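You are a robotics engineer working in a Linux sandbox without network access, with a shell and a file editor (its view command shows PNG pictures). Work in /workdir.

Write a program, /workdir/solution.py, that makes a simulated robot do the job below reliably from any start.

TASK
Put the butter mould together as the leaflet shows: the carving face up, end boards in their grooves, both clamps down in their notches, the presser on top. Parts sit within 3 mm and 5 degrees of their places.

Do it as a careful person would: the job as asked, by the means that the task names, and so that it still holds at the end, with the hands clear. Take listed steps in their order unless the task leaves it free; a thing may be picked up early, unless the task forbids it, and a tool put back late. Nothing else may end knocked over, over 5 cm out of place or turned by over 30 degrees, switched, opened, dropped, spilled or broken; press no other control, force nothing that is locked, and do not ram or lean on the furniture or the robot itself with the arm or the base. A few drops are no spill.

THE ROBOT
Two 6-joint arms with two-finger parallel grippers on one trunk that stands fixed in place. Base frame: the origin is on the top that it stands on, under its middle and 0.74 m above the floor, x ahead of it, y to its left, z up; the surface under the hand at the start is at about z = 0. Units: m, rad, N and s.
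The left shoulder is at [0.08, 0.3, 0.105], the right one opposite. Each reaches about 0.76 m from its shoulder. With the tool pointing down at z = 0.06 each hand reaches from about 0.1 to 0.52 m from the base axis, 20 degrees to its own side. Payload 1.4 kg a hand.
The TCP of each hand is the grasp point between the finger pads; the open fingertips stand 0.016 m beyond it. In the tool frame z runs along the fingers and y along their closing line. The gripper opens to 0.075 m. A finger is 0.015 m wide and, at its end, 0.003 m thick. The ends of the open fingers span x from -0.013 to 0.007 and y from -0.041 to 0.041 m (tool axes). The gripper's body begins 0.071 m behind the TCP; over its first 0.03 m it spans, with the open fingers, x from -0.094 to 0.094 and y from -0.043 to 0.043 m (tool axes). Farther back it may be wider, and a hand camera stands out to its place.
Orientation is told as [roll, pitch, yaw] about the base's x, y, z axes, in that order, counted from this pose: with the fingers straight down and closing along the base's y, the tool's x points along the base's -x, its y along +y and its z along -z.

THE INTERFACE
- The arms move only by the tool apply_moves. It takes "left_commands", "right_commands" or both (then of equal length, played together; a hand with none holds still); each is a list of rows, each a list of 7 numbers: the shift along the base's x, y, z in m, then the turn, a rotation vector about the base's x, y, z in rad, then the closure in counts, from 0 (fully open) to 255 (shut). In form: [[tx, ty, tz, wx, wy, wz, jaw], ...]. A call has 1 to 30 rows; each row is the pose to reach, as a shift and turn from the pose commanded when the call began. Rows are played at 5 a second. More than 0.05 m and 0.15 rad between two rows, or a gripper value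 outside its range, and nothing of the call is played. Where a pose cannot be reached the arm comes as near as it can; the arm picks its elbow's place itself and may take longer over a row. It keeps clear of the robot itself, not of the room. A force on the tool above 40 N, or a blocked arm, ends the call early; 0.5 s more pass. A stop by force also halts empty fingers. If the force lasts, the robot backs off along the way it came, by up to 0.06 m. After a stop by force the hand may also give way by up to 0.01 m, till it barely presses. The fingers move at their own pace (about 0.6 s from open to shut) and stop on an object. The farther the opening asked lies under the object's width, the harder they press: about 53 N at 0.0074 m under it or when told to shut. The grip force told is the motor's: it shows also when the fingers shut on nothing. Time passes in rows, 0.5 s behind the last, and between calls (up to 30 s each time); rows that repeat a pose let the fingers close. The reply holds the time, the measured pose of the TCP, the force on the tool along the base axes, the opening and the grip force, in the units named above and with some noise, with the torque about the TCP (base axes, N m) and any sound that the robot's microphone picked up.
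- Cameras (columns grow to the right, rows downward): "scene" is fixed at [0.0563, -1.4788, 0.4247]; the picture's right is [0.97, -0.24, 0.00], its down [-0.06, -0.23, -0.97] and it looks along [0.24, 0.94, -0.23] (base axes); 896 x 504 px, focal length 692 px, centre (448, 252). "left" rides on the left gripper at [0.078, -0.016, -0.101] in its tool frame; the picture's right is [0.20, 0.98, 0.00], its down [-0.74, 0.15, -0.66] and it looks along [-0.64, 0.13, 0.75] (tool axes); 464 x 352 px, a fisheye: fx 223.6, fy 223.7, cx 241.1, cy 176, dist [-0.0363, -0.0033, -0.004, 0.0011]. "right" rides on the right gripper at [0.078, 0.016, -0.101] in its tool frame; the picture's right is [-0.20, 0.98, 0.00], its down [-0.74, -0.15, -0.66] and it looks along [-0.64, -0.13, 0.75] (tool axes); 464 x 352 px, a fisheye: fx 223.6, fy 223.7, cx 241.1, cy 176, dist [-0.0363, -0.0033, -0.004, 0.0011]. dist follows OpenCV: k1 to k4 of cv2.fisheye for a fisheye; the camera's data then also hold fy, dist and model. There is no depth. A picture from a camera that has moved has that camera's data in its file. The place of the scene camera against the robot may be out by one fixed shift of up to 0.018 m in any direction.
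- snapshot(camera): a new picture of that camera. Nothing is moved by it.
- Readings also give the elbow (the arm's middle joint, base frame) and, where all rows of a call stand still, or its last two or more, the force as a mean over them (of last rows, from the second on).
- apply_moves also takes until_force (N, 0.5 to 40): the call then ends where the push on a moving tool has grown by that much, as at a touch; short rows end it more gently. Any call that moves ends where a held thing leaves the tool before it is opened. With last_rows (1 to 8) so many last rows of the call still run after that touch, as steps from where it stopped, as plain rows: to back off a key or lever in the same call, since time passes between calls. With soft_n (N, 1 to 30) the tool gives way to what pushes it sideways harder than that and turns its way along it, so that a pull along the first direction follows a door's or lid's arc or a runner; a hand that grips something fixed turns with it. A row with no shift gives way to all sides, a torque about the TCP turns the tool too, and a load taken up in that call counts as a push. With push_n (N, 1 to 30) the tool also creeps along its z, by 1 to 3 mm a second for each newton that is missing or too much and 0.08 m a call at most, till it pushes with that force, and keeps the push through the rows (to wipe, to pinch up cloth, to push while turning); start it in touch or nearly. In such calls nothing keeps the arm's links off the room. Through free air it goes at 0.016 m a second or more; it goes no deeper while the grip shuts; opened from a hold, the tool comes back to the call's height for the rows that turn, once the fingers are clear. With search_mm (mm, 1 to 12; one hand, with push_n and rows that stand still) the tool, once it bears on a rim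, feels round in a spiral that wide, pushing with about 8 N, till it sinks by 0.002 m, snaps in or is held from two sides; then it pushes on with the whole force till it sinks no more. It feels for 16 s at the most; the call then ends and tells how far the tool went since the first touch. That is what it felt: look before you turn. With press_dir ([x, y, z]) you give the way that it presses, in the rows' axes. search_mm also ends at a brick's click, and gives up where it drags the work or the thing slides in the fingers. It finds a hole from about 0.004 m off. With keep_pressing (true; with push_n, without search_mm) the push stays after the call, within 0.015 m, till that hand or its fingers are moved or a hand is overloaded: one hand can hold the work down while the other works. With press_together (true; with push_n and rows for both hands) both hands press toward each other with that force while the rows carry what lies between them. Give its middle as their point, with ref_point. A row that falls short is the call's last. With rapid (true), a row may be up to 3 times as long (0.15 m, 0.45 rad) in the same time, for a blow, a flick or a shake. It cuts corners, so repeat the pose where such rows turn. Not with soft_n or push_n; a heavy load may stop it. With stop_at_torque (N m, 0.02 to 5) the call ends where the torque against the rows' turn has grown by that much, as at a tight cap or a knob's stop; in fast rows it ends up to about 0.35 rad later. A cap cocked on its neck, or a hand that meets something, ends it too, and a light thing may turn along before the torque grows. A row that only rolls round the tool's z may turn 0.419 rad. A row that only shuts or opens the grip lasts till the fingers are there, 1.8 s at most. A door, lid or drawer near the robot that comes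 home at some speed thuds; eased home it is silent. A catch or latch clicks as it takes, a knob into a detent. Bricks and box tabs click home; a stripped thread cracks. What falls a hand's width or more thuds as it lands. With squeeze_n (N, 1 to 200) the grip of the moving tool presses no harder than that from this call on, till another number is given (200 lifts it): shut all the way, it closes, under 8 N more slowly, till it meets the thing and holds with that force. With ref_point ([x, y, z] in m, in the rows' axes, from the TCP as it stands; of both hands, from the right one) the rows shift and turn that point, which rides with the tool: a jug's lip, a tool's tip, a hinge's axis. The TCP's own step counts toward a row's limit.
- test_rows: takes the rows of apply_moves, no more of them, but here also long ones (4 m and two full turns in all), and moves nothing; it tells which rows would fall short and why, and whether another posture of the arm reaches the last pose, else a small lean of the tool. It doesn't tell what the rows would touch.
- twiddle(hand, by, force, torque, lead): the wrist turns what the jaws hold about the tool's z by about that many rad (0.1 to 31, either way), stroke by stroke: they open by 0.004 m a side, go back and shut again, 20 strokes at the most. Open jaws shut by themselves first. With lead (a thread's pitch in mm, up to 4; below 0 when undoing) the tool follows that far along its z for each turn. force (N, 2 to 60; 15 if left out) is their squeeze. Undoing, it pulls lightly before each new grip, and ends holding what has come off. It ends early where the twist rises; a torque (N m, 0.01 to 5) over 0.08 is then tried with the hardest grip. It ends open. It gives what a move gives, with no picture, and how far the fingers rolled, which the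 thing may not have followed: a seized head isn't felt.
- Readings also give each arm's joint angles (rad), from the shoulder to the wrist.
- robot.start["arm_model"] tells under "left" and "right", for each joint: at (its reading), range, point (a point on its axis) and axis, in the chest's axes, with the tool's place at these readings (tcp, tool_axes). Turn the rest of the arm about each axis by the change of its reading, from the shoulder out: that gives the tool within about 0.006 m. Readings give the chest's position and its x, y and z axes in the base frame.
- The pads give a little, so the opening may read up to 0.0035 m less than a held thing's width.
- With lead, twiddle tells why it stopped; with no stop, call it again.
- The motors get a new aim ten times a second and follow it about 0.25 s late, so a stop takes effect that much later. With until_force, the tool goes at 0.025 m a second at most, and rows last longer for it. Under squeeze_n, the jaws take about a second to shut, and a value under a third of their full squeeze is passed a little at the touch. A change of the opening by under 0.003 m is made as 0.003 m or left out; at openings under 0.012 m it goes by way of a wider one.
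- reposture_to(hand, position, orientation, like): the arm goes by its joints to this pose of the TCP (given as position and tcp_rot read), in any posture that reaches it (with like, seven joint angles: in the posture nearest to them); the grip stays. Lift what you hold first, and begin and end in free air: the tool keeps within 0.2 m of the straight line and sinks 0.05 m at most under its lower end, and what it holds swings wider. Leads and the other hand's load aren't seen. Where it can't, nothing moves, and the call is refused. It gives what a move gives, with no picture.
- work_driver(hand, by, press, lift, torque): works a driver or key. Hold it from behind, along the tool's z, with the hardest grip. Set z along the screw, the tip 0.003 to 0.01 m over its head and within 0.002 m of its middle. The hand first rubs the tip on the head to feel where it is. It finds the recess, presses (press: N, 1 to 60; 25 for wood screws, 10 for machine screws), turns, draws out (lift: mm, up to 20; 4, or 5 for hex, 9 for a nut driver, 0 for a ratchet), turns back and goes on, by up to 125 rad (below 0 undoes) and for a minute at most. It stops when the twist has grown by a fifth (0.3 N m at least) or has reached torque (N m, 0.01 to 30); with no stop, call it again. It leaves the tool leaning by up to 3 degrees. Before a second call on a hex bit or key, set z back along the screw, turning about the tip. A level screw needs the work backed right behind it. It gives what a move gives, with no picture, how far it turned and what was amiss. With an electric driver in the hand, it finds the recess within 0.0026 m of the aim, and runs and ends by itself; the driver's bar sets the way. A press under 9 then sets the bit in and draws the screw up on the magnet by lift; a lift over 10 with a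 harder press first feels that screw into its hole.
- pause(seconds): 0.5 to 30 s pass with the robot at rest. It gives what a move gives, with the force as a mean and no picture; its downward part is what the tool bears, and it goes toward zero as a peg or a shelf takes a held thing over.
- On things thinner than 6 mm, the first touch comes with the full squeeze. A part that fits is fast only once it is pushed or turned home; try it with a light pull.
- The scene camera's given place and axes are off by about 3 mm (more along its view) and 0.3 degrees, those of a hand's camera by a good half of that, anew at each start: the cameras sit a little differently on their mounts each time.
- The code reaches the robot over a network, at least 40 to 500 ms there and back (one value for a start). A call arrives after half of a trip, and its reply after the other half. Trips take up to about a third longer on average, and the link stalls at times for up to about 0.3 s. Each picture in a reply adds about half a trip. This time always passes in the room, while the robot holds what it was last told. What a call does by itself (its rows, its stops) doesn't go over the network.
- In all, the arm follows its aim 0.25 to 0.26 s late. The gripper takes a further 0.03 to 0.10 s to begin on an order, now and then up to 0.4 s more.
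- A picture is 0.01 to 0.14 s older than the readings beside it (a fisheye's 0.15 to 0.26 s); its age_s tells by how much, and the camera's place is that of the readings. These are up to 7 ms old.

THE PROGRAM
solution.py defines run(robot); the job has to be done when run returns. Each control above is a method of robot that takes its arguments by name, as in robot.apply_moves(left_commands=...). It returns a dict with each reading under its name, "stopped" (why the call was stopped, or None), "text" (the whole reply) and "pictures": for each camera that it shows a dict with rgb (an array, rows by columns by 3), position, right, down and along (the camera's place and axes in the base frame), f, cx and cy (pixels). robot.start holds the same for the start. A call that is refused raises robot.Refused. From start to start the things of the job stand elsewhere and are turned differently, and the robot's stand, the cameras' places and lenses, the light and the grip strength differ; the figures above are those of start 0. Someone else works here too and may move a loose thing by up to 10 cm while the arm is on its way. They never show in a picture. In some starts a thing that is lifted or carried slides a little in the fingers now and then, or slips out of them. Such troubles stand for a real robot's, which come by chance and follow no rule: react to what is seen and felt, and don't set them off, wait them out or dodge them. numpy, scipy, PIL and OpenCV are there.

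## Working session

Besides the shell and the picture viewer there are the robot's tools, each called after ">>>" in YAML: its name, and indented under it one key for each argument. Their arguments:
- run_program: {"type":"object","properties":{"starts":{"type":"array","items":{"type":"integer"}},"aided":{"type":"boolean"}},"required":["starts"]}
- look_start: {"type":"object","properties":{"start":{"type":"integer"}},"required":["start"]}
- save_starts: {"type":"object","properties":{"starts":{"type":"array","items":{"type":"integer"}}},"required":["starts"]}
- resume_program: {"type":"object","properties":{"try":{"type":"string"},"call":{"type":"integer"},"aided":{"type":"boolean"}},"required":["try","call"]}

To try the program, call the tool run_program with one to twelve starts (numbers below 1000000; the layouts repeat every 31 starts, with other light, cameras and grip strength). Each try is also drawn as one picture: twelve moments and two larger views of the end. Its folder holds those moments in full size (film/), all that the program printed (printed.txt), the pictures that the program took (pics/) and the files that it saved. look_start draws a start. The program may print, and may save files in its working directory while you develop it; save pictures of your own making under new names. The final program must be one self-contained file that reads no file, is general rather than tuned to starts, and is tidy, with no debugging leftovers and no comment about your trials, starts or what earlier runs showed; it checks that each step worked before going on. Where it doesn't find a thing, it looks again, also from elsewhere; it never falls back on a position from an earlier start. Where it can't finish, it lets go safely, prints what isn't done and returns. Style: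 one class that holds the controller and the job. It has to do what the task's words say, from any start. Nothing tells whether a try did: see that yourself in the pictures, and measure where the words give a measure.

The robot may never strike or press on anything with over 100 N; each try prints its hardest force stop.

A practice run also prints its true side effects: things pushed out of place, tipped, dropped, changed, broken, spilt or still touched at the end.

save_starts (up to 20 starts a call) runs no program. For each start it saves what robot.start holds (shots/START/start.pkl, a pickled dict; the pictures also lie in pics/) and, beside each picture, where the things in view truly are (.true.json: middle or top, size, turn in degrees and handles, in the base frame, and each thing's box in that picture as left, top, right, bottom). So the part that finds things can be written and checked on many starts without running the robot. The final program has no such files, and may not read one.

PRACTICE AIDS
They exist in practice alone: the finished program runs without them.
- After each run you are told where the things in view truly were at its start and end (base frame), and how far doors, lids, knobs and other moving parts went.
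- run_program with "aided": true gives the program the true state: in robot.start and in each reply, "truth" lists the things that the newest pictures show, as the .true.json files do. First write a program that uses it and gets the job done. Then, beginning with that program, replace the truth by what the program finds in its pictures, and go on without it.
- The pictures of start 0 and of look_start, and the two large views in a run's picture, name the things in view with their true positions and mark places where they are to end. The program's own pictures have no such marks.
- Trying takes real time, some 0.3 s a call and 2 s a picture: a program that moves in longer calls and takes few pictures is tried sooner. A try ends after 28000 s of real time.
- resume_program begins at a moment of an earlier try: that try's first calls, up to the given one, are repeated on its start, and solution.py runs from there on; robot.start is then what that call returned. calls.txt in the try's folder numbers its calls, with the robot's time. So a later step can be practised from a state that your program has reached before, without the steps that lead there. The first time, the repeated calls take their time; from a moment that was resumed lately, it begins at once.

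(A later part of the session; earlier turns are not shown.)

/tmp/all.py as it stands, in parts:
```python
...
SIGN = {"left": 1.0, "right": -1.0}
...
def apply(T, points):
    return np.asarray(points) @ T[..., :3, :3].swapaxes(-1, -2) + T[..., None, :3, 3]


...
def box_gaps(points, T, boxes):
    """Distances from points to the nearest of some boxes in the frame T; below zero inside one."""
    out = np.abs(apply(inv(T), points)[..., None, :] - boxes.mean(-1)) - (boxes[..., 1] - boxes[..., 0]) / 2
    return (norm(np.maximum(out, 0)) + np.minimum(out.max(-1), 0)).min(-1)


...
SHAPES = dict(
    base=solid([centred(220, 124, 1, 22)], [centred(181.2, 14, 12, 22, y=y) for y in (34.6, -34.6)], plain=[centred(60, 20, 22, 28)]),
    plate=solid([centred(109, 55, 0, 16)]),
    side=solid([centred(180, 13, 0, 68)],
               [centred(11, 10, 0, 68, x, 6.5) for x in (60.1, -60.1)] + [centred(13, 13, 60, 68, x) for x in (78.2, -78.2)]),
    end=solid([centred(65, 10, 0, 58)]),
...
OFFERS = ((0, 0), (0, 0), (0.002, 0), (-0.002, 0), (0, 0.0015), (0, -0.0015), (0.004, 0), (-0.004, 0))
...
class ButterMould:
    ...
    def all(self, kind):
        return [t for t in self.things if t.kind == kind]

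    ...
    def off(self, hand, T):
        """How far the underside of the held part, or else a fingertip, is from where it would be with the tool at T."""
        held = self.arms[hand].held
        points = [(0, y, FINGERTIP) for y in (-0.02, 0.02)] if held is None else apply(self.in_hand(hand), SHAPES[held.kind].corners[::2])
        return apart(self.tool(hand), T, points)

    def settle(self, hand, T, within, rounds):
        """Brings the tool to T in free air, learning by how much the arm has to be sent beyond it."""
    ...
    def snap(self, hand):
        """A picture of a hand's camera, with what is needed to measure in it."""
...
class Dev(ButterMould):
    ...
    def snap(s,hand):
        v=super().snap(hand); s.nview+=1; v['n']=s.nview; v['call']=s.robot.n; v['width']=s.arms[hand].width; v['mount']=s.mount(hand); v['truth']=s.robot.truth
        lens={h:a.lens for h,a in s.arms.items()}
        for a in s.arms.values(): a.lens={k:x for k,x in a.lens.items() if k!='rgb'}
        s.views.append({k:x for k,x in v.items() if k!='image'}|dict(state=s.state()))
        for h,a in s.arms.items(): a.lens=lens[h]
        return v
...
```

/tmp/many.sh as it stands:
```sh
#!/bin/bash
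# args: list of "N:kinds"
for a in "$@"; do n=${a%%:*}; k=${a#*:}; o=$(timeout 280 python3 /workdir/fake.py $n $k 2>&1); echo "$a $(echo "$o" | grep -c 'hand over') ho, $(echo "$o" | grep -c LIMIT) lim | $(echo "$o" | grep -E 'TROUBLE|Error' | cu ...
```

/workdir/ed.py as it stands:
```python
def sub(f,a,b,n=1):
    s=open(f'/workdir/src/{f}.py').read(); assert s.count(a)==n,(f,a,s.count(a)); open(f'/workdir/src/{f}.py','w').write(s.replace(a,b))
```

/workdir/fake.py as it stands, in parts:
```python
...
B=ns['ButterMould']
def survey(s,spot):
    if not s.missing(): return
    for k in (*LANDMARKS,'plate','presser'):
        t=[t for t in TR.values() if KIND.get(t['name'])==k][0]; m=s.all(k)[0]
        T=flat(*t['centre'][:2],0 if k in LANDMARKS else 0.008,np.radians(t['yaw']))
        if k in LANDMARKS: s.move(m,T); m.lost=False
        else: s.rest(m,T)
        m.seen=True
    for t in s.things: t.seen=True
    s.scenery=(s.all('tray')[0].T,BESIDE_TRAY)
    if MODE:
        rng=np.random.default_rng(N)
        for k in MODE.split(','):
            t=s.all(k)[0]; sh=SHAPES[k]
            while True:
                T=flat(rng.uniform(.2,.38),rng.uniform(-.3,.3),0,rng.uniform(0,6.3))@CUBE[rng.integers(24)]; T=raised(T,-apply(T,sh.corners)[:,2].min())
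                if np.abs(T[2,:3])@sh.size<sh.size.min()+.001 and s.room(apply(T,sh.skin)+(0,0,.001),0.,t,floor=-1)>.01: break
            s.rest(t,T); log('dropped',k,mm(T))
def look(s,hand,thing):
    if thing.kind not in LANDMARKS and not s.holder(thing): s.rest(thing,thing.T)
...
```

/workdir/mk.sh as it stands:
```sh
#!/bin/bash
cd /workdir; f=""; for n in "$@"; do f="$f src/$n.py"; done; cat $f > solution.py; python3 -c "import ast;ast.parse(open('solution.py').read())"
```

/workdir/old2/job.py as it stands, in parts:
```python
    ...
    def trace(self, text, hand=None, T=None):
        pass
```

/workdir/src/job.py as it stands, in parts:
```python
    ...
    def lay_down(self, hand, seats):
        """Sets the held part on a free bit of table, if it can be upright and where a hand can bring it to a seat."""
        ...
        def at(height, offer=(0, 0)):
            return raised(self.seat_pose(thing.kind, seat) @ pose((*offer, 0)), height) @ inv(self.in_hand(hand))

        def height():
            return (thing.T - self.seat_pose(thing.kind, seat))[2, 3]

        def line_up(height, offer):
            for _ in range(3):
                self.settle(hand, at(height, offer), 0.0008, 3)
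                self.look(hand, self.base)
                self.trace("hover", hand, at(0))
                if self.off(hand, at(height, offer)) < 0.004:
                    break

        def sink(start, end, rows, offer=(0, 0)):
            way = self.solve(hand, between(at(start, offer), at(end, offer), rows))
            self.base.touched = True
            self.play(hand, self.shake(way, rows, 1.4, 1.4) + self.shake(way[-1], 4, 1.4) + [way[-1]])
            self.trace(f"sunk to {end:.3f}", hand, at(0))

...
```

```bash
cd /workdir && python3 - <<'E'
from ed import sub
sub('see','''    def survey(self, spot):
        """Looks at the table around a spot from high up."""
        hand = "left" if spot[1] > 0.05 else "right"
''','''    def survey(self, spot, hand=None):
        """Looks at the table around a spot from high up: with the hand asked for if the spot is not too far for it."""
        if hand is None or SIGN[hand] * spot[1] < -0.2:
            hand = "left" if spot[1] > 0.05 else "right"
''')
sub('see','''        """Seeks the missing things, first where they were last seen, then all over the table, again from other viewpoints."""''',
'''        """Seeks the missing things where they were last seen, first with the hand at work, then all over the table; and so again."""''')
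sub('see','''                for aside in (0.0, 0.05):
''','''                for aside, hand in ((0.0, self.busy), (0.05, None)):
''')
sub('see','aside * self.rng.normal(size=2))','aside * self.rng.normal(size=2), hand)')
sub('see','''        arm, view = self.arms[hand], self.snap(hand)
        if arm.held is not None:
            self.check_grasp''','''        arm, view, self.busy = self.arms[hand], self.snap(hand), hand
        if arm.held is not None:
            self.check_grasp''')
sub('ctl','''        self.task = (self.base, None)

    # ---- the things''','''        self.task, self.busy = (self.base, None), None

    # ---- the things''')
sub('job','''            self.look(hand, base)
        self.base_spot = base.T
''','''            self.look(hand, base)
        # A held part hides much of the base, so both empty hands take their bearings from it first.
        for hand in SIGN:
            self.survey(base.T[:2, 3], hand)
        self.base_spot = base.T
''')
E
sed -i 's/^def survey(s,spot):/def survey(s,spot,hand=None):/' fake.py
./mk.sh kin model vis srch ctl see job dev exp7; /tmp/many.sh 20:plate; awk '/== side left/{f=1} f' runs/016_start76/log.txt | grep -vE "^  fit|carving|^  [a-z]+\? " | cut -c1-170 | sed -n 1,75p
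```

```text
20:plate 1 ho, 7 lim |  The butter mould is together. calls 138 pics 0 t 350.4000000000003 cpu 19 
== side left cost 0.00 grip [0.   0.   0.05 0.   0.   0.  ] 0.036 @ 63
  at grip @ 72 [ 0.68  1.12  0.11 -0.02  0.38 -0.24] w 0.0361 F [-1.0, 0.8, -0.8] bias [-0.1  0.3 -0.3  0.1  0.3  0. ]
  gripped @ 73 [ 0.59  0.18 -0.09  0.21  0.34 -0.24] w 0.0126 F [-1.8, 0.0, 0.3] bias [-0.1  0.3 -0.3  0.1  0.3  0. ]
   STOP 75 stopped in row 16 (left hand): the held thing left the tool; the commanded pose is now the measured one [[0.2925, 0.0558, 0.1766], [0.253, -0.4315, 0.2179]]
   ODD 75 [('heard', 'thud')]
TROUBLE the side slipped out of the left hand @ 75
   truth side [347.  76.  22.] yaw 29.0 tilt 86
FOUND side [305.35 106.5   19.5   83.18  24.77  21.63] @ 80
== side left cost 0.00 grip [0.   0.   0.05 0.   0.   3.14] 0.036 @ 80
TROUBLE the side lies otherwise than was thought @ 84
== side left cost 0.00 grip [0.   0.   0.05 0.   0.   3.14] 0.036 @ 84
  at grip @ 90 [-0.01  0.18 -0.36  0.06 -0.06 -0.02] w 0.0361 F [-4.7, 0.8, -1.2] bias [-0. -0.  0. -0.  0. -0.]
  gripped @ 91 [-0.15 -0.02 -0.41  0.12 -0.06 -0.02] w 0.0126 F [-1.2, -0.1, -0.7] bias [-0. -0.  0. -0.  0. -0.]
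   truth side [249.  14. 158.] yaw 167.0 tilt 6
   truth side [247.  12.  83.] yaw 166.0 tilt 1
   truth side [343.  78.  28.] yaw 34.0 tilt 90
   truth side [246.   8.  67.] yaw 167.0 tilt 2
  hover @ 101 [-3.38 -1.65 21.82 -0.03  1.46  0.32] w 0.0126 F [-0.1, 0.8, 6.8] bias [-0.1  1.6  0.7 -0.6 -0.8  0. ]
   truth side [244.   8.  65.] yaw 167.0 tilt 6
  slid [-3.93 -0.98  0.8   0.09  4.78 -0.11] @ 105
  hover @ 105 [-3.05 -0.79 19.76  0.14  5.22 -0.02] w 0.0126 F [0.4, 0.7, 10.2] bias [-0.1  1.7  1.2 -1.4 -1.5  0.1]
   truth side [242.   8.  62.] yaw 166.0 tilt 9
  hover @ 109 [ 3.08  0.47 17.41  0.47 -0.33 -0.21] w 0.0126 F [0.9, -1.3, 9.0] bias [-0.2  1.7  1.1 -1.7 -1.1  0. ]
  sunk to 0.002 @ 110 [ 4.48  0.82 15.65  1.11 -0.52 -0.45] w 0.0126 F [2.9, -0.7, 14.5] bias [-0.2  1.7  1.1 -1.7 -1.1  0. ]
  slid [-7.99 -0.36 -0.84 -0.08 10.91  0.13] @ 114
  hover @ 114 [-3.91  0.36 15.42  0.08 10.3  -0.22] w 0.0126 F [-1.9, 2.7, 4.9] bias [-0.   1.3  0.5 -1.7  0.3 -0.4]
  slid [-5.05  0.39  0.09  0.34  6.97 -0.04] @ 118
  hover @ 118 [-3.61  0.88 17.68  0.89  6.82 -0.27] w 0.0126 F [3.2, -3.5, 9.4] bias [-0.   1.7  0.7 -1.7  0.6 -0.4]
   ODD 119 [('left hand out of reach, approached as far as the arm can', 'row 2 (row 2: joint 4 at its end (1 is at the shoulder); short by 0.009 m and 0.07 rad)')]
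   ODD 120 [('left hand out of reach, approached as far as the arm can', 'row 1 (row 1: joint 4 at its end (1 is at the shoulder); short by 0.006 m and 0.035 rad)')]
   ODD 121 [('left hand out of reach, approached as far as the arm can', 'row 1 (row 1: joint 4 at its end (1 is at the shoulder); short by 0.008 m and 0.052 rad)')]
  slid [-2.79  0.06 -0.12  0.07  4.27 -0.11] @ 122
  hover @ 122 [-3.33  1.09 17.85  1.6   6.58 -0.06] w 0.0126 F [0.4, -1.9, 11.0] bias [ 0.1  1.7 -1.7  1.7  0.1  0.3]
   ODD 123 [('left hand out of reach, approached as far as the arm can', 'row 1 (row 1: joint 4 at its end (1 is at the shoulder); short by 0.008 m and 0.105 rad)')]
  sunk to 0.002 @ 123 [-2.69  1.03 17.67  2.05  6.34 -0.1 ] w 0.0126 F [2.9, -2.0, 12.9] bias [ 0.1  1.7 -1.7  1.7  0.1  0.3]
   ODD 124 [('left hand out of reach, approached as far as the arm can', 'row 2 (row 2: joint 4 at its end (1 is at the shoulder); short by 0.006 m and 0.0 rad)')]
   ODD 125 [('left hand out of reach, approached as far as the arm can', 'row 1 (row 1: joint 4 at its end (1 is at the shoulder); short by 0.007 m and 0.052 rad)')]
   truth side [239.  10.  61.] yaw 167.0 tilt 11
  slid [-2.54 -0.81 -1.16 -0.51  4.07  0.06] @ 127
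  hover @ 127 [-1.23 -0.1  13.91  2.86  9.48  0.  ] w 0.0126 F [4.2, -3.8, 9.3] bias [ 0.8  1.7 -1.7  1.7 -1.4  1. ]
   ODD 128 [('left hand out of reach, approached as far as the arm can', 'row 1 (row 1: joint 4 at its end (1 is at the shoulder); short by 0.003 m and 0.07 rad)')]
   ODD 129 [('left hand out of reach, approached as far as the arm can', 'row 1 (row 1: joint 4 at its end (1 is at the shoulder); short by 0.005 m and 0.035 rad)')]
  hover @ 131 [-0.38 -0.27 14.43  4.36  8.82  0.12] w 0.0126 F [0.7, -2.1, 11.9] bias [ 1.6  1.7 -1.7  1.7 -1.7  1.7]
  hover @ 135 [ 1.1  -0.72 15.03  4.44  8.15  0.52] w 0.0126 F [1.0, -2.0, 12.3] bias [ 1.7  1.7 -1.7  1.7 -1.7  1.7]
  sunk to 0.002 @ 136 [ 2.2  -0.14 14.45  5.04  8.07  0.67] w 0.0126 F [4.2, -4.7, 16.9] bias [ 1.7  1.7 -1.7  1.7 -1.7  1.7]
   ODD 138 [('left hand out of reach, approached as far as the arm can', 'row 1 (row 1: joint 4 at its end (1 is at the shoulder); short by 0.005 m and 0.035 rad)')]
   ODD 139 [('left hand out of reach, approached as far as the arm can', 'row 1 (row 1: joint 4 at its end (1 is at the shoulder); short by 0.004 m and 0.035 rad)')]
   truth side [238.  13.  62.] yaw 168.0 tilt 9
  hover @ 140 [ 1.58 -1.04 15.51  3.95  7.51  0.77] w 0.0126 F [2.9, -4.9, 17.9] bias [ 1.6  1.7 -1.7  1.7 -1.7  1.7]
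  hover @ 144 [ 1.64 -1.26 15.8   4.82  7.28  0.99] w 0.0126 F [-0.2, -0.9, 16.3] bias [ 1.5  1.7 -1.7  1.7 -1.2  1.7]
  hover @ 148 [ 1.78 -1.32 15.89  4.73  7.36  1.02] w 0.0126 F [1.3, -2.2, 17.0] bias [ 1.4  1.7 -1.7  1.7 -0.5  1.7]
  sunk to 0.002 @ 149 [ 2.08 -2.28 14.57  4.9   7.31  1.21] w 0.0126 F [4.3, -5.9, 22.9] bias [ 1.4  1.7 -1.7  1.7 -0.5  1.7]
   truth side [341.  83.  28.] yaw 34.0 tilt 90
  hover @ 153 [ 1.53 -1.27 15.34  3.56  7.43  0.92] w 0.0126 F [7.0, -4.2, 17.5] bias [ 0.7  1.7 -1.7  1.7 -0.9  1.7]
  hover @ 157 [ 1.63 -1.14 15.14  3.67  7.7   0.86] w 0.0126 F [5.8, -4.5, 18.2] bias [ 0.7  1.7 -1.7  1.7 -1.7  1.7]
  hover @ 161 [ 1.64 -1.14 15.2   3.75  7.52  0.86] w 0.0126 F [5.4, -3.9, 17.7] bias [ 0.9  1.7 -1.7  1.7 -1.7  1.7]
  sunk to 0.002 @ 162 [ 2.5  -1.44 13.88  4.52  7.7   0.96] w 0.0126 F [4.5, -3.1, 22.4] bias [ 0.9  1.7 -1.7  1.7 -1.7  1.7]
   truth base [231. -22.  14.] yaw -11.0 tilt 0
   truth side [336.  89.  28.] yaw 36.0 tilt 90
   truth side [233.  17.  62.] yaw 170.0 tilt 9
  hover @ 166 [ 1.64 -1.01 15.1   4.01  7.64  0.76] w 0.0126 F [-0.2, 0.2, 16.6] bias [ 1.   1.7 -1.7  1.7 -1.3  1.7]
   truth plate [230. -22.  30.] yaw -11.0 tilt 0
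  hover @ 170 [ 1.59 -1.12 15.05  4.47  7.6   0.82] w 0.0126 F [4.6, -4.8, 18.5] bias [ 1.3  1.7 -1.7  1.7 -1.7  1.7]
  hover @ 174 [ 1.64 -1.2  15.22  4.8   7.3   0.92] w 0.0126 F [2.4, -2.3, 17.8] bias [ 1.4  1.7 -1.7  1.7 -1.6  1.7]
  sunk to 0.002 @ 175 [ 3.36 -1.82 13.62  5.02  7.03  0.98] w 0.0126 F [4.6, -4.0, 23.3] bias [ 1.4  1.7 -1.7  1.7 -1.6  1.7]
   truth base [227. -19.  14.] yaw -10.0 tilt 0
   truth side [331.  94.  28.] yaw 38.0 tilt 90
   truth side [229.  19.  62.] yaw 171.0 tilt 9
  hover @ 179 [ 1.66 -1.32 15.04  3.58  7.32  0.9 ] w 0.0126 F [3.9, -3.0, 17.5] bias [ 0.8  1.7 -1.7  1.7 -1.3  1.7]
   truth plate [226. -19.  30.] yaw -10.0 tilt 0
  hover @ 183 [ 1.76 -1.05 14.78  4.1   7.68  0.83] w 0.0126 F [5.7, -2.7, 18.3] bias [ 0.7  1.7 -1.7  1.7 -1.7  1.7]
   truth side [327.  97.  28.] yaw 39.0 tilt 90
  hover @ 187 [ 1.85 -1.07 14.66  3.99  7.76  0.85] w 0.0126 F [5.6, -3.8, 18.0] bias [ 0.9  1.7 -1.7  1.7 -1.7  1.7]
  sunk to 0.002 @ 188 [ 2.4  -0.87 13.63  4.97  7.88  0.97] w 0.0126 F [4.0, -1.8, 23.1] bias [ 0.9  1.7 -1.7  1.7 -1.7  1.7]
   truth side [225.  21.  63.] yaw 172.0 tilt 8
```

```bash
cd /workdir && python3 - <<'E'
from ed import sub
sub('job','''        def line_up(height, offer):
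            for _ in range(3):
                self.settle(hand, at(height, offer), 0.0008, 3)
                self.look(hand, self.base)
                self.trace("hover", hand, at(0))
                if self.off(hand, at(height, offer)) < 0.004:
                    break
''','''        def line_up(height, offer):
            for within in (0.004, 0.004, 0.007):
                self.settle(hand, at(height, offer), 0.0008, 3)
                self.look(hand, self.base)
                self.trace("hover", hand, at(0))
                if self.off(hand, at(height, offer)) < within:
                    return True
            return False
''')
sub('job','''        first = part.entries[0] + part.hover
''','''        def enter(entry):
            for offer in takewhile(lambda offer: line_up(entry + part.hover, offer), OFFERS):
                sink(entry + part.hover, max(entry - 0.008, -0.003), 10 + round(1000 * part.hover), offer)
                if height() < entry - 0.003:
                    return True
                arm.bias *= 0.5
            return False

        first = part.entries[0] + part.hover
''')
sub('job','''        for entry in part.entries:
            for offer in OFFERS:
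                line_up(entry + part.hover, offer)
                sink(entry + part.hover, max(entry - 0.008, -0.003), 10 + round(1000 * part.hover), offer)
                if height() < entry - 0.003:
                    break
                arm.bias *= 0.5
            else:
                self.lay_down(hand, seat[None])
                raise RuntimeError(f"the {thing.kind} does not enter its seat")
''','''        if not all(enter(entry) for entry in part.entries):
            self.lay_down(hand, seat[None])
            raise RuntimeError(f"the {thing.kind} does not enter its seat")
''')
sub('job','''    def fetch(self, kind):''','''    def in_the_way(self, thing):
        """Whether a part lies on or against the base."""
        shadow = apply(thing.T, SHAPES[thing.kind].skin) * (1, 1, 0) + (0, 0, 0.005)
        return box_gaps(shadow, self.base.T, SHAPES["base"].boxes).min() < 0.005

    def fetch(self, kind):''')
sub('job','- 2 * (t.home is self.base) -','- 3 * self.in_the_way(t) -')
E
grep -n "lay_down" src/job.py; awk '/does not enter/{f=1} f' runs/016_start76/log.txt | grep -vE "^  fit|carving|^  [a-z]+\? " | cut -c1-150 | sed -n 1,40p; grep -B12 "does not enter" runs/016_start76/log.txt | cut -c1-150
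```

```text
150:    def lay_down(self, hand, seats):
285:            self.lay_down(hand, seat[None])
337:        self.lay_down(hand, seat)
380:                        self.lay_down(hand, STEPS[arm.held.kind][0])
TROUBLE the side does not enter its seat @ 209
== side left cost 0.01 grip [-0.    0.    0.05  0.   -0.09  0.  ] 0.036 @ 209
   truth side [173. 459.  34.] yaw 143.0 tilt 0
  at grip @ 216 [ 0.47 -1.1   0.11 -0.17  0.06 -0.11] w 0.0356 F [0.7, 1.4, -0.2] bias [-0.   0.  -0.1 -0.   0.   0. ]
  gripped @ 217 [ 0.43 -1.13  0.06 -0.17  0.06 -0.11] w 0.0126 F [-0.2, 1.1, 0.0] bias [-0.   0.  -0.1 -0.   0.   0. ]
   truth side [216. -52. 157.] yaw -9.0 tilt 6
   truth side [215. -43.  81.] yaw -9.0 tilt 2
  slid [ 0.46  1.23 -5.55 -0.08 -1.07 -0.16] @ 223
   truth side [218. -37.  60.] yaw -9.0 tilt 1
  hover @ 228 [ 1.62  0.62 14.44 -0.24 -0.03 -0.1 ] w 0.0126 F [1.4, -0.7, -0.5] bias [-0.1 -0.2 -0.4  0.3 -0.  -0.1]
  sunk to 0.002 @ 229 [ 0.45  0.14  2.8  -0.09 -0.13  0.14] w 0.0126 F [1.4, -1.9, -0.6] bias [-0.1 -0.2 -0.4  0.3 -0.  -0.1]
  sunk to -0.004 @ 230 [ 0.53 -0.11  0.35  0.14 -0.17  0.03] w 0.0126 F [1.5, -2.8, 1.9] bias [-0.1 -0.2 -0.4  0.3 -0.  -0.1]
   truth side [217. -37.  46.] yaw -8.0 tilt 1
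  pressed @ 231 [ 0.76  0.45  0.23  0.83 -0.28 -0.23] w 0.0126 F [1.5, -2.8, 1.9] bias [-0.1 -0.2 -0.4  0.3 -0.  -0.1]
seated side True [ 0.57  0.33 -0.08  0.16 -0.36 -0.18] @ 234
== side left cost 1.07 grip [ 0.03  0.01  0.03 -1.57  0.14 -0.14] 0.075 @ 234
TROUBLE the side is not where it was @ 236
FOUND side [290.41 137.18  22.74  84.52  33.53  28.75] @ 238
== side left cost 1.08 grip [ 0.    0.01  0.03 -1.57  0.14 -0.14] 0.075 @ 238
  at grip @ 244 [-2.22 -1.03 -0.48  0.42 -0.33  0.22] w 0.075 F [0.5, -1.1, 0.4] bias [ 0.   0.2 -0.2  0.   0.  -0. ]
  gripped @ 245 [-1.45 -1.04 -0.34  0.39 -0.32  0.33] w 0.0675 F [-1.2, -0.1, -0.1] bias [ 0.   0.2 -0.2  0.   0.  -0. ]
== hand over 0.33 [ 0.28 -0.04  0.26  0.55 -0.4  -0.05] grip [-0.03  0.    0.05  0.    0.    3.14] @ 246
   truth side [280. -49. 275.] yaw -9.0 tilt 40
  at grip @ 256 [ 0.31 -0.07  0.29  0.04 -0.12 -0.04] w 0.0361 F [2.0, 0.4, 2.5] bias [-0.   0.1 -0.2  0.2  0.2  0.2]
  gripped @ 257 [ 0.56 -0.52  0.09  0.27 -0.12 -0.05] w 0.0126 F [2.0, 0.3, 2.3] bias [-0.   0.1 -0.2  0.2  0.2  0.2]
   truth side [230.  35. 142.] yaw 173.0 tilt 2
   truth side [231.  36.  79.] yaw 172.0 tilt 1
   truth side [229.  33.  59.] yaw 172.0 tilt 0
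  hover @ 270 [-1.28 -1.48 14.13 -0.07  0.34  0.15] w 0.0126 F [3.5, 5.2, 0.4] bias [ 0.1 -0.4 -0.1  0.4  0.1  0.5]
  sunk to 0.002 @ 271 [ 1.04  0.7   1.98  0.37 -0.33  0.23] w 0.0126 F [-0.7, 0.1, -0.3] bias [ 0.1 -0.4 -0.1  0.4  0.1  0.5]
  sunk to -0.004 @ 272 [ 1.45  0.14 -0.16 -0.25 -0.23  0.36] w 0.0126 F [0.3, -0.4, 1.1] bias [ 0.1 -0.4 -0.1  0.4  0.1  0.5]
   truth side [228.  32.  46.] yaw 172.0 tilt 0
  pressed @ 273 [-0.05  0.46 -0.56  0.38 -0.16  0.03] w 0.0126 F [0.3, -0.4, 1.1] bias [ 0.1 -0.4 -0.1  0.4  0.1  0.5]
seated side True [-0.54  0.36 -0.03  0.42  0.08  0.09] @ 276
== end left cost 0.07 grip [-0.    0.    0.04  0.   -0.17  0.  ] 0.034 @ 276
  at grip @ 285 [ 0.56 -0.1  -0.55 -0.14 -0.15  0.16] w 0.0339 F [-1.4, 0.1, -0.8] bias [-0.  -0.2  0.2 -0.1 -0.1  0.1]
  gripped @ 286 [ 0.43  0.29 -0.95 -0.27 -0.16  0.21] w 0.009 F [1.4, -0.6, 0.0] bias [-0.  -0.2  0.2 -0.1 -0.1  0.1]
   truth end [162.   5. 152.] yaw -99.0 tilt 1
   truth end [161.   8. 122.] yaw -99.0 tilt 1
   truth end [163.   8. 115.] yaw -99.0 tilt 0
  fit 196 pic 48 call 200 left side:1.00/46 s 27.4 d [ 0.02  0.39  0.21  0.38 -0.05 -0.03]
  fit 197 pic 48 call 200 left side:1.00/44 s 26.5 d [-0.6   0.45  1.12  0.32  0.19 -0.05]
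  fit 198 pic 48 call 200 left base:0.92/106 plate:1.00/22 s 82.8 d [-0.17 -0.13 -0.18 -0.03 -0.04 -0.  ]
  hover @ 200 [ 1.87 -1.61 15.96  4.31  5.95  1.32] w 0.0126 F [0.0, -2.7, 17.0] bias [ 1.5  1.7 -1.7  1.7 -0.7  1.7]
  sunk to 0.002 @ 201 [ 3.19 -1.95 14.6   4.56  5.89  1.29] w 0.0126 F [-1.6, -1.2, 21.1] bias [ 1.5  1.7 -1.7  1.7 -0.7  1.7]
   truth base [223.  -3.  14.] yaw -9.0 tilt 0
   truth side [322. 115.  22.] yaw 41.0 tilt 87
   truth side [171. 455.  43.] yaw 144.0 tilt 4
   truth plate [223.  -4.  30.] yaw -9.0 tilt 0
  fit 199 pic 49 call 206 left side:0.83/42 s 18.3 d [ 0.72  0.76  0.31  0.23 -0.51 -0.1 ]
  fit 200 pic 49 call 206 left side:0.90/40 s 22.4 d [ 4.35  0.42 -1.59  0.04 -4.49  0.15]
  slid [ 4.35  0.42 -1.59  0.04 -4.49  0.15] @ 206
TROUBLE the side does not enter its seat @ 209
```

```bash
cd /workdir && ./mk.sh kin model vis srch ctl see job dev exp7; /tmp/many.sh 21:side
```

```text
21:side 1 ho, 0 lim |  The butter mould is together. calls 156 pics 0 t 394.00000000000034 cpu 19 
```

>>> run_program:
  starts: [82,76,84,85,86,87,88,89,90,91]
  aided: true

```text
start 82: the program ran to its end; ended at 635 s after 263 calls; force stops 0; side effects: none; picture: runs/017_start82/film.png
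truly, at the start (base frame, m): butter mould base middle [0.351, 0.195, 0.014], turned -14.0 degrees; grooved mould side middle [0.306, 0.516, 0.042], turned 76.0 degrees; mould end board middle [0.466, 0.535, 0.037], turned -104.0 degrees; mould clamp middle [0.28, -0.069, 0.034], turned -90.0 degrees; grooved mould side middle [0.374, 0.499, 0.042], turned 76.0 degrees; mould end board middle [0.437, 0.423, 0.037], turned -104.0 degrees; mould clamp middle [0.28, -0.201, 0.034], turned -90.0 degrees; carved print plate middle [0.355, -0.135, 0.016], turned -90.0 degrees; butter presser middle [0.458, -0.135, 0.038], turned -90.0 degrees; small blue t-shirt middle [0.325, -0.395, 0.035], its own corners (two of the hem, then the upper outer ends) [[0.258, -0.395, 0.002], [0.313, -0.392, 0.002], [0.359, -0.49, 0.001], [0.271, -0.318, 0.001]], the middle of its top edge [0.43, -0.407, 0.004], 21% lying open; mould presser board middle [0.38, -0.135, 0.008], turned -90.0 degrees; butter mould leaflet middle [0.627, -0.21, 0.133], turned -90.0 degrees; mould side board middle [0.398, 0.492, 0.009], turned -104.0 degrees; stoneware vinegar cruet middle [0.37, -0.289, -0.313], turned -90.0 degrees
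truly, at the end (base frame, m): butter mould base middle [0.181, 0.084, 0.014], turned 14.0 degrees; grooved mould side middle [0.173, 0.118, 0.046], turned -166.0 degrees; mould end board middle [0.239, 0.099, 0.051], turned 104.0 degrees; mould clamp middle [0.257, 0.103, 0.068], turned -76.0 degrees; grooved mould side middle [0.189, 0.051, 0.046], turned 14.0 degrees; mould end board middle [0.123, 0.069, 0.051], turned 104.0 degrees; mould clamp middle [0.106, 0.066, 0.068], turned -76.0 degrees; butter presser middle [0.182, 0.085, 0.098], turned -166.0 degrees; small blue t-shirt middle [0.325, -0.395, 0.035], its own corners (two of the hem, then the upper outer ends) [[0.258, -0.395, 0.002], [0.313, -0.392, 0.002], [0.359, -0.49, 0.001], [0.271, -0.318, 0.001]], the middle of its top edge [0.43, -0.407, 0.004], 21% lying open; mould side board middle [0.397, 0.493, 0.009], turned -104.0 degrees; mould presser board middle [0.38, -0.135, 0.008], turned -90.0 degrees; butter mould leaflet middle [0.627, -0.21, 0.133], turned -90.0 degrees
Trying again, as the presser is not where it was
The butter mould is together.

start 76: the program ran to its end; ended at 552 s after 248 calls; force stops 0; side effects: none; picture: runs/017_start76/film.png
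truly, at the start (base frame, m): butter mould base middle [0.306, -0.131, 0.014], turned 79.0 degrees; grooved mould side middle [0.305, 0.271, 0.042], turned 77.0 degrees; mould end board middle [0.465, 0.293, 0.037], turned -103.0 degrees; mould clamp middle [0.28, -0.369, 0.034], turned -90.0 degrees; grooved mould side middle [0.373, 0.255, 0.042], turned 77.0 degrees; mould end board middle [0.438, 0.18, 0.037], turned -103.0 degrees; mould clamp middle [0.28, -0.501, 0.034], turned -90.0 degrees; carved print plate middle [0.366, -0.351, 0.016], turned 165.0 degrees; butter presser middle [0.461, -0.513, 0.038], turned 84.0 degrees; mould side board middle [0.398, 0.249, 0.009], turned -103.0 degrees; mould presser board middle [0.38, -0.435, 0.008], turned -90.0 degrees; butter mould leaflet middle [0.627, -0.51, 0.133], turned -90.0 degrees; small blue t-shirt middle [0.325, -0.695, 0.035], its own corners (two of the hem, then the upper outer ends) [[0.258, -0.695, 0.002], [0.313, -0.692, 0.002], [0.359, -0.79, 0.001], [0.271, -0.618, 0.001]], the middle of its top edge [0.43, -0.707, 0.004], 21% lying open
truly, at the end (base frame, m): butter mould base middle [0.231, -0.022, 0.014], turned -179.0 degrees; grooved mould side middle [0.231, -0.056, 0.046], turned 1.0 degrees; mould end board middle [0.291, -0.022, 0.051], turned 91.0 degrees; mould clamp middle [0.153, -0.023, 0.068], turned -89.0 degrees; grooved mould side middle [0.23, 0.012, 0.046], turned -179.0 degrees; mould end board middle [0.17, -0.023, 0.051], turned -89.0 degrees; carved print plate middle [0.231, -0.022, 0.03], turned -179.0 degrees; butter presser middle [0.231, -0.022, 0.098], turned -179.0 degrees; mould presser board middle [0.38, -0.435, 0.008], turned -90.0 degrees; mould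 side board middle [0.396, 0.25, 0.009], turned -103.0 degrees; small blue t-shirt middle [0.325, -0.695, 0.035], its own corners (two of the hem, then the upper outer ends) [[0.258, -0.695, 0.002], [0.313, -0.692, 0.002], [0.359, -0.79, 0.001], [0.271, -0.618, 0.001]], the middle of its top edge [0.43, -0.707, 0.004], 21% lying open; butter mould leaflet middle [0.627, -0.51, 0.133], turned -90.0 degrees
The butter mould is together.

start 84: the program ran to its end; ended at 578 s after 235 calls; force stops 0; side effects: none; picture: runs/017_start84/film.png
truly, at the start (base frame, m): butter mould base middle [0.238, -0.189, 0.014], turned 59.0 degrees; grooved mould side middle [0.212, 0.216, 0.042], turned 87.0 degrees; mould end board middle [0.365, 0.265, 0.037], turned -93.0 degrees; mould clamp middle [0.18, -0.419, 0.034], turned -90.0 degrees; grooved mould side middle [0.282, 0.212, 0.042], turned 87.0 degrees; mould end board middle [0.358, 0.149, 0.037], turned -93.0 degrees; mould clamp middle [0.18, -0.551, 0.034], turned -90.0 degrees; carved print plate middle [0.255, -0.485, 0.016], turned -90.0 degrees; butter presser middle [0.358, -0.485, 0.038], turned -90.0 degrees; mould side board middle [0.307, 0.21, 0.009], turned -93.0 degrees; mould presser board middle [0.28, -0.485, 0.008], turned -90.0 degrees; small blue t-shirt middle [0.225, -0.745, 0.035], its own corners (two of the hem, then the upper outer ends) [[0.158, -0.745, 0.002], [0.213, -0.742, 0.002], [0.259, -0.84, 0.001], [0.171, -0.668, 0.001]], the middle of its top edge [0.33, -0.757, 0.004], 21% lying open; butter mould leaflet middle [0.527, -0.56, 0.133], turned -90.0 degrees
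truly, at the end (base frame, m): butter mould base middle [0.176, -0.027, 0.014], turned 0.0 degrees; grooved mould side middle [0.176, -0.061, 0.046], turned 0.0 degrees; mould end board middle [0.115, -0.027, 0.051], turned 90.0 degrees; mould clamp middle [0.098, -0.026, 0.068], turned 90.0 degrees; grooved mould side middle [0.176, 0.008, 0.046], turned -180.0 degrees; mould end board middle [0.236, -0.027, 0.051], turned -90.0 degrees; carved print plate middle [0.176, -0.027, 0.03], turned 0.0 degrees; butter presser middle [0.177, -0.026, 0.098], turned 0.0 degrees; mould presser board middle [0.28, -0.485, 0.008], turned -90.0 degrees; mould side board middle [0.307, 0.21, 0.009], turned -93.0 degrees; butter mould leaflet middle [0.527, -0.56, 0.133], turned -90.0 degrees; small blue t-shirt middle [0.225, -0.745, 0.035], its own corners (two of the hem, then the upper outer ends) [[0.158, -0.745, 0.002], [0.213, -0.742, 0.002], [0.259, -0.84, 0.001], [0.171, -0.668, 0.001]], the middle of its top edge [0.33, -0.757, 0.004], 21% lying open
The butter mould is together.

start 85: the program ran to its end; ended at 667 s after 257 calls; force stops 0; side effects: none; picture: runs/017_start85/film.png
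truly, at the start (base frame, m): butter mould base middle [0.308, -0.14, 0.014], turned 115.0 degrees; grooved mould side middle [0.309, 0.294, 0.042], turned 62.0 degrees; mould end board middle [0.469, 0.276, 0.037], turned -118.0 degrees; mould clamp middle [0.28, -0.369, 0.034], turned -90.0 degrees; grooved mould side middle [0.371, 0.262, 0.042], turned 62.0 degrees; mould end board middle [0.415, 0.173, 0.037], turned -118.0 degrees; mould clamp middle [0.28, -0.501, 0.034], turned -90.0 degrees; carved print plate middle [0.368, -0.43, 0.016], turned 83.0 degrees; butter presser middle [0.458, -0.435, 0.038], turned -90.0 degrees; mould side board middle [0.393, 0.25, 0.009], turned -118.0 degrees; mould presser board middle [0.38, -0.435, 0.008], turned -90.0 degrees; butter mould leaflet middle [0.627, -0.51, 0.133], turned -90.0 degrees; small blue t-shirt middle [0.325, -0.695, 0.035], its own corners (two of the hem, then the upper outer ends) [[0.258, -0.695, 0.002], [0.313, -0.692, 0.002], [0.359, -0.79, 0.001], [0.271, -0.618, 0.001]], the middle of its top edge [0.43, -0.707, 0.004], 21% lying open
truly, at the end (base frame, m): butter mould base middle [0.206, -0.034, 0.014], turned 15.0 degrees; grooved mould side middle [0.197, 0.0, 0.046], turned -164.0 degrees; mould end board middle [0.148, -0.05, 0.051], turned 106.0 degrees; mould clamp middle [0.131, -0.055, 0.068], turned 106.0 degrees; grooved mould side middle [0.216, -0.067, 0.046], turned 16.0 degrees; mould end board middle [0.264, -0.017, 0.051], turned 106.0 degrees; mould clamp middle [0.281, -0.013, 0.068], turned 106.0 degrees; carved print plate middle [0.206, -0.033, 0.03], turned -164.0 degrees; butter presser middle [0.207, -0.033, 0.098], turned 16.0 degrees; mould presser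 board middle [0.38, -0.435, 0.008], turned -90.0 degrees; mould side board middle [0.393, 0.25, 0.009], turned -118.0 degrees; small blue t-shirt middle [0.325, -0.695, 0.035], its own corners (two of the hem, then the upper outer ends) [[0.258, -0.695, 0.002], [0.313, -0.692, 0.002], [0.359, -0.79, 0.001], [0.271, -0.618, 0.001]], the middle of its top edge [0.43, -0.707, 0.004], 21% lying open; butter mould leaflet middle [0.627, -0.51, 0.133], turned -90.0 degrees
The butter mould is together.

start 86: the program ran to its end; ended at 611 s after 259 calls; force stops 0; side effects: none; picture: runs/017_start86/film.png
truly, at the start (base frame, m): butter mould base middle [0.307, -0.082, 0.014], turned 171.0 degrees; grooved mould side middle [0.321, 0.226, 0.042], turned 119.0 degrees; mould end board middle [0.424, 0.349, 0.037], turned -61.0 degrees; mould clamp middle [0.28, -0.269, 0.034], turned -90.0 degrees; grooved mould side middle [0.382, 0.26, 0.042], turned 119.0 degrees; mould end board middle [0.48, 0.248, 0.037], turned -61.0 degrees; mould clamp middle [0.28, -0.401, 0.034], turned -90.0 degrees; carved print plate middle [0.347, -0.258, 0.016], turned 117.0 degrees; butter presser middle [0.428, -0.401, 0.038], turned -94.0 degrees; mould side board middle [0.404, 0.272, 0.009], turned -61.0 degrees; mould presser board middle [0.38, -0.335, 0.008], turned -90.0 degrees; butter mould leaflet middle [0.627, -0.41, 0.133], turned -90.0 degrees; small blue t-shirt middle [0.325, -0.595, 0.035], its own corners (two of the hem, then the upper outer ends) [[0.258, -0.595, 0.002], [0.313, -0.592, 0.002], [0.359, -0.69, 0.001], [0.271, -0.518, 0.001]], the middle of its top edge [0.43, -0.607, 0.004], 21% lying open
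truly, at the end (base frame, m): butter mould base middle [0.205, -0.058, 0.014], turned -180.0 degrees; grooved mould side middle [0.206, -0.092, 0.046], turned 0.0 degrees; mould clamp middle [0.283, -0.057, 0.068], turned -90.0 degrees; grooved mould side middle [0.205, -0.023, 0.046], turned -180.0 degrees; mould end board middle [0.266, -0.057, 0.051], turned -90.0 degrees; mould clamp middle [0.128, -0.058, 0.068], turned 90.0 degrees; carved print plate middle [0.205, -0.058, 0.03], turned -180.0 degrees; butter presser middle [0.206, -0.057, 0.098], turned 0.0 degrees; small blue t-shirt middle [0.325, -0.595, 0.035], its own corners (two of the hem, then the upper outer ends) [[0.258, -0.595, 0.002], [0.313, -0.592, 0.002], [0.359, -0.69, 0.001], [0.271, -0.518, 0.001]], the middle of its top edge [0.43, -0.607, 0.004], 21% lying open; mould presser board middle [0.38, -0.335, 0.008], turned -90.0 degrees; mould side board middle [0.404, 0.272, 0.009], turned -61.0 degrees; butter mould leaflet middle [0.627, -0.41, 0.133], turned -90.0 degrees
Trying again, as the clamp is not where it was
The butter mould is together.

start 87: the program ran to its end; ended at 567 s after 256 calls; force stops 0; side effects: none; picture: runs/017_start87/film.png
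truly, at the start (base frame, m): butter mould base middle [0.294, -0.072, 0.014], turned 180.0 degrees; grooved mould side middle [0.293, 0.317, 0.042], turned 87.0 degrees; mould end board middle [0.446, 0.367, 0.037], turned -93.0 degrees; mould clamp middle [0.28, -0.269, 0.034], turned -90.0 degrees; grooved mould side middle [0.363, 0.313, 0.042], turned 87.0 degrees; mould end board middle [0.44, 0.251, 0.037], turned -93.0 degrees; mould clamp middle [0.28, -0.401, 0.034], turned -90.0 degrees; carved print plate middle [0.355, -0.335, 0.016], turned -90.0 degrees; butter presser middle [0.458, -0.335, 0.038], turned -90.0 degrees; mould side board middle [0.388, 0.312, 0.009], turned -93.0 degrees; mould presser board middle [0.38, -0.335, 0.008], turned -90.0 degrees; butter mould leaflet middle [0.631, -0.417, 0.133], turned -90.0 degrees; small blue t-shirt middle [0.325, -0.595, 0.035], its own corners (two of the hem, then the upper outer ends) [[0.258, -0.595, 0.002], [0.313, -0.592, 0.002], [0.359, -0.69, 0.001], [0.271, -0.518, 0.001]], the middle of its top edge [0.43, -0.607, 0.004], 21% lying open
truly, at the end (base frame, m): butter mould base middle [0.224, -0.025, 0.014], turned -150.0 degrees; grooved mould side middle [0.207, 0.005, 0.046], turned -150.0 degrees; mould end board middle [0.276, 0.005, 0.051], turned 119.0 degrees; mould clamp middle [0.291, 0.013, 0.068], turned 119.0 degrees; grooved mould side middle [0.24, -0.055, 0.046], turned 30.0 degrees; mould end board middle [0.171, -0.055, 0.051], turned -61.0 degrees; mould clamp middle [0.156, -0.063, 0.068], turned 119.0 degrees; carved print plate middle [0.224, -0.025, 0.03], turned 30.0 degrees; butter presser middle [0.224, -0.024, 0.098], turned 29.0 degrees; small blue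 t-shirt middle [0.325, -0.595, 0.035], its own corners (two of the hem, then the upper outer ends) [[0.258, -0.595, 0.002], [0.313, -0.592, 0.002], [0.359, -0.69, 0.001], [0.271, -0.518, 0.001]], the middle of its top edge [0.43, -0.607, 0.004], 21% lying open; mould presser board middle [0.38, -0.335, 0.008], turned -90.0 degrees; mould side board middle [0.388, 0.312, 0.009], turned -93.0 degrees; butter mould leaflet middle [0.631, -0.417, 0.133], turned -90.0 degrees
The butter mould is together.

start 88: the program ran to its end; ended at 660 s after 280 calls; force stops 0; side effects: none; picture: runs/017_start88/film.png
truly, at the start (base frame, m): butter mould base middle [0.314, 0.218, 0.014], turned -5.0 degrees; grooved mould side middle [0.328, 0.495, 0.042], turned 88.0 degrees; mould end board middle [0.48, 0.546, 0.037], turned -92.0 degrees; mould clamp middle [0.28, -0.069, 0.034], turned -90.0 degrees; grooved mould side middle [0.398, 0.492, 0.042], turned 88.0 degrees; mould end board middle [0.475, 0.431, 0.037], turned -92.0 degrees; mould clamp middle [0.28, -0.201, 0.034], turned -90.0 degrees; carved print plate middle [0.434, -0.064, 0.016], turned -17.0 degrees; butter presser middle [0.451, -0.215, 0.038], turned 78.0 degrees; small blue t-shirt middle [0.325, -0.395, 0.035], its own corners (two of the hem, then the upper outer ends) [[0.258, -0.395, 0.002], [0.313, -0.392, 0.002], [0.359, -0.49, 0.001], [0.271, -0.318, 0.001]], the middle of its top edge [0.43, -0.407, 0.004], 21% lying open; mould presser board middle [0.38, -0.135, 0.008], turned -90.0 degrees; butter mould leaflet middle [0.63, -0.238, 0.133], turned -91.0 degrees; mould side board middle [0.423, 0.491, 0.009], turned -92.0 degrees
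truly, at the end (base frame, m): butter mould base middle [0.218, 0.082, 0.014], turned 13.0 degrees; grooved mould side middle [0.21, 0.115, 0.046], turned -167.0 degrees; mould clamp middle [0.294, 0.099, 0.068], turned -77.0 degrees; grooved mould side middle [0.226, 0.048, 0.046], turned 13.0 degrees; mould end board middle [0.159, 0.068, 0.051], turned 103.0 degrees; mould clamp middle [0.142, 0.064, 0.068], turned -77.0 degrees; butter presser middle [0.219, 0.082, 0.098], turned -167.0 degrees; small blue t-shirt middle [0.325, -0.395, 0.035], its own corners (two of the hem, then the upper outer ends) [[0.258, -0.395, 0.002], [0.313, -0.392, 0.002], [0.359, -0.49, 0.001], [0.271, -0.318, 0.001]], the middle of its top edge [0.43, -0.407, 0.004], 21% lying open; mould side board middle [0.422, 0.491, 0.009], turned -92.0 degrees; mould presser board middle [0.379, -0.135, 0.008], turned -90.0 degrees; butter mould leaflet middle [0.63, -0.238, 0.133], turned -91.0 degrees
Trying again, as the base is not where it was
The butter mould is together.

start 89: the program ran to its end; ended at 582 s after 258 calls; force stops 0; side effects: none; picture: runs/017_start89/film.png
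truly, at the start (base frame, m): butter mould base middle [0.252, -0.084, 0.014], turned -170.0 degrees; grooved mould side middle [0.229, 0.251, 0.042], turned 68.0 degrees; mould end board middle [0.39, 0.249, 0.037], turned -112.0 degrees; mould clamp middle [0.18, -0.369, 0.034], turned -90.0 degrees; grooved mould side middle [0.294, 0.225, 0.042], turned 68.0 degrees; mould end board middle [0.346, 0.141, 0.037], turned -112.0 degrees; mould clamp middle [0.18, -0.501, 0.034], turned -90.0 degrees; carved print plate middle [0.249, -0.366, 0.016], turned -101.0 degrees; butter presser middle [0.358, -0.435, 0.038], turned -90.0 degrees; mould side board middle [0.317, 0.216, 0.009], turned -112.0 degrees; mould presser board middle [0.28, -0.435, 0.008], turned -90.0 degrees; butter mould leaflet middle [0.527, -0.51, 0.133], turned -90.0 degrees; linen napkin middle [0.831, -0.212, 0.14], its own corners [[0.673, -0.367, 0.141], [0.975, -0.369, 0.14], [0.983, -0.066, 0.142], [0.681, -0.063, 0.14]], 100% lying open; small blue t-shirt middle [0.225, -0.695, 0.035], its own corners (two of the hem, then the upper outer ends) [[0.158, -0.695, 0.002], [0.213, -0.692, 0.002], [0.259, -0.79, 0.001], [0.171, -0.618, 0.001]], the middle of its top edge [0.33, -0.707, 0.004], 21% lying open
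truly, at the end (base frame, m): butter mould base middle [0.22, -0.042, 0.014], turned -165.0 degrees; grooved mould side middle [0.211, -0.009, 0.046], turned -165.0 degrees; mould end board middle [0.278, -0.027, 0.051], turned -75.0 degrees; mould clamp middle [0.295, -0.022, 0.068], turned 105.0 degrees; grooved mould side middle [0.229, -0.076, 0.046], turned 15.0 degrees; mould end board middle [0.162, -0.059, 0.051], turned 105.0 degrees; mould clamp middle [0.145, -0.063, 0.068], turned 105.0 degrees; carved print plate middle [0.22, -0.042, 0.03], turned 15.0 degrees; butter presser middle [0.22, -0.041, 0.098], turned 15.0 degrees; mould presser board middle [0.28, -0.435, 0.008], turned -90.0 degrees; mould side board middle [0.317, 0.216, 0.009], turned -112.0 degrees; butter mould leaflet middle [0.527, -0.51, 0.133], turned -90.0 degrees; small blue t-shirt middle [0.225, -0.695, 0.035], its own corners (two of the hem, then the upper outer ends) [[0.158, -0.695, 0.002], [0.213, -0.692, 0.002], [0.259, -0.79, 0.001], [0.171, -0.618, 0.001]], the middle of its top edge [0.33, -0.707, 0.004], 21% lying open
Trying again, as the presser is not where it was
The butter mould is together.

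start 90: the program ran to its end; ended at 591 s after 233 calls; force stops 0; side effects: none; picture: runs/017_start90/film.png
truly, at the start (base frame, m): butter mould base middle [0.274, -0.084, 0.014], turned 156.0 degrees; grooved mould side middle [0.252, 0.218, 0.042], turned 86.0 degrees; mould end board middle [0.406, 0.266, 0.037], turned -94.0 degrees; mould clamp middle [0.23, -0.419, 0.034], turned -90.0 degrees; grooved mould side middle [0.322, 0.214, 0.042], turned 86.0 degrees; mould end board middle [0.398, 0.15, 0.037], turned -94.0 degrees; mould clamp middle [0.23, -0.551, 0.034], turned -90.0 degrees; carved print plate middle [0.319, -0.577, 0.016], turned 85.0 degrees; butter presser middle [0.408, -0.485, 0.038], turned -90.0 degrees; mould side board middle [0.347, 0.212, 0.009], turned -94.0 degrees; mould presser board middle [0.33, -0.485, 0.008], turned -90.0 degrees; butter mould leaflet middle [0.584, -0.556, 0.133], turned -91.0 degrees
truly, at the end (base frame, m): butter mould base middle [0.202, -0.02, 0.014], turned -179.0 degrees; grooved mould side middle [0.202, 0.015, 0.046], turned -179.0 degrees; mould end board middle [0.142, -0.02, 0.051], turned -89.0 degrees; mould clamp middle [0.281, -0.018, 0.068], turned 91.0 degrees; grooved mould side middle [0.203, -0.054, 0.046], turned 1.0 degrees; mould end board middle [0.263, -0.018, 0.051], turned -89.0 degrees; mould clamp middle [0.125, -0.021, 0.068], turned 91.0 degrees; carved print plate middle [0.202, -0.02, 0.03], turned -179.0 degrees; butter presser middle [0.204, -0.019, 0.098], turned 1.0 degrees; mould presser board middle [0.33, -0.485, 0.008], turned -90.0 degrees; mould side board middle [0.346, 0.212, 0.009], turned -94.0 degrees; small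 blue t-shirt middle [0.275, -0.745, 0.035], its own corners (two of the hem, then the upper outer ends) [[0.208, -0.745, 0.002], [0.263, -0.742, 0.002], [0.309, -0.84, 0.001], [0.221, -0.668, 0.001]], the middle of its top edge [0.38, -0.757, 0.004], 21% lying open; butter mould leaflet middle [0.584, -0.556, 0.133], turned -91.0 degrees
The butter mould is together.

start 91: the program ran to its end; ended at 575 s after 251 calls; force stops 0; side effects: none; picture: runs/017_start91/film.png
truly, at the start (base frame, m): butter mould base middle [0.349, 0.251, 0.014], turned -121.0 degrees; grooved mould side middle [0.304, 0.596, 0.042], turned 73.0 degrees; mould end board middle [0.464, 0.606, 0.037], turned -107.0 degrees; mould clamp middle [0.28, -0.069, 0.034], turned -90.0 degrees; grooved mould side middle [0.371, 0.575, 0.042], turned 73.0 degrees; mould end board middle [0.429, 0.495, 0.037], turned -107.0 degrees; mould clamp middle [0.28, -0.201, 0.034], turned -90.0 degrees; carved print plate middle [0.35, -0.059, 0.016], turned 84.0 degrees; butter presser middle [0.454, -0.073, 0.038], turned 104.0 degrees; small blue t-shirt middle [0.325, -0.395, 0.035], its own corners (two of the hem, then the upper outer ends) [[0.258, -0.395, 0.002], [0.313, -0.392, 0.002], [0.359, -0.49, 0.001], [0.271, -0.318, 0.001]], the middle of its top edge [0.43, -0.407, 0.004], 21% lying open; mould presser board middle [0.38, -0.135, 0.008], turned -90.0 degrees; mould side board middle [0.394, 0.567, 0.009], turned -107.0 degrees; butter mould leaflet middle [0.627, -0.21, 0.133], turned -90.0 degrees
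truly, at the end (base frame, m): butter mould base middle [0.226, 0.091, 0.014], turned -134.0 degrees; grooved mould side middle [0.202, 0.115, 0.046], turned -134.0 degrees; mould end board middle [0.184, 0.048, 0.051], turned 136.0 degrees; mould clamp middle [0.281, 0.147, 0.068], turned -44.0 degrees; grooved mould side middle [0.251, 0.067, 0.046], turned 46.0 degrees; mould clamp middle [0.172, 0.036, 0.068], turned -44.0 degrees; butter presser middle [0.227, 0.092, 0.098], turned 46.0 degrees; small blue t-shirt middle [0.325, -0.395, 0.035], its own corners (two of the hem, then the upper outer ends) [[0.258, -0.395, 0.002], [0.313, -0.392, 0.002], [0.359, -0.49, 0.001], [0.271, -0.318, 0.001]], the middle of its top edge [0.43, -0.407, 0.004], 21% lying open; mould side board middle [0.394, 0.567, 0.009], turned -107.0 degrees; mould presser board middle [0.38, -0.135, 0.008], turned -90.0 degrees; butter mould leaflet middle [0.627, -0.21, 0.133], turned -90.0 degrees
The butter mould is together.
```

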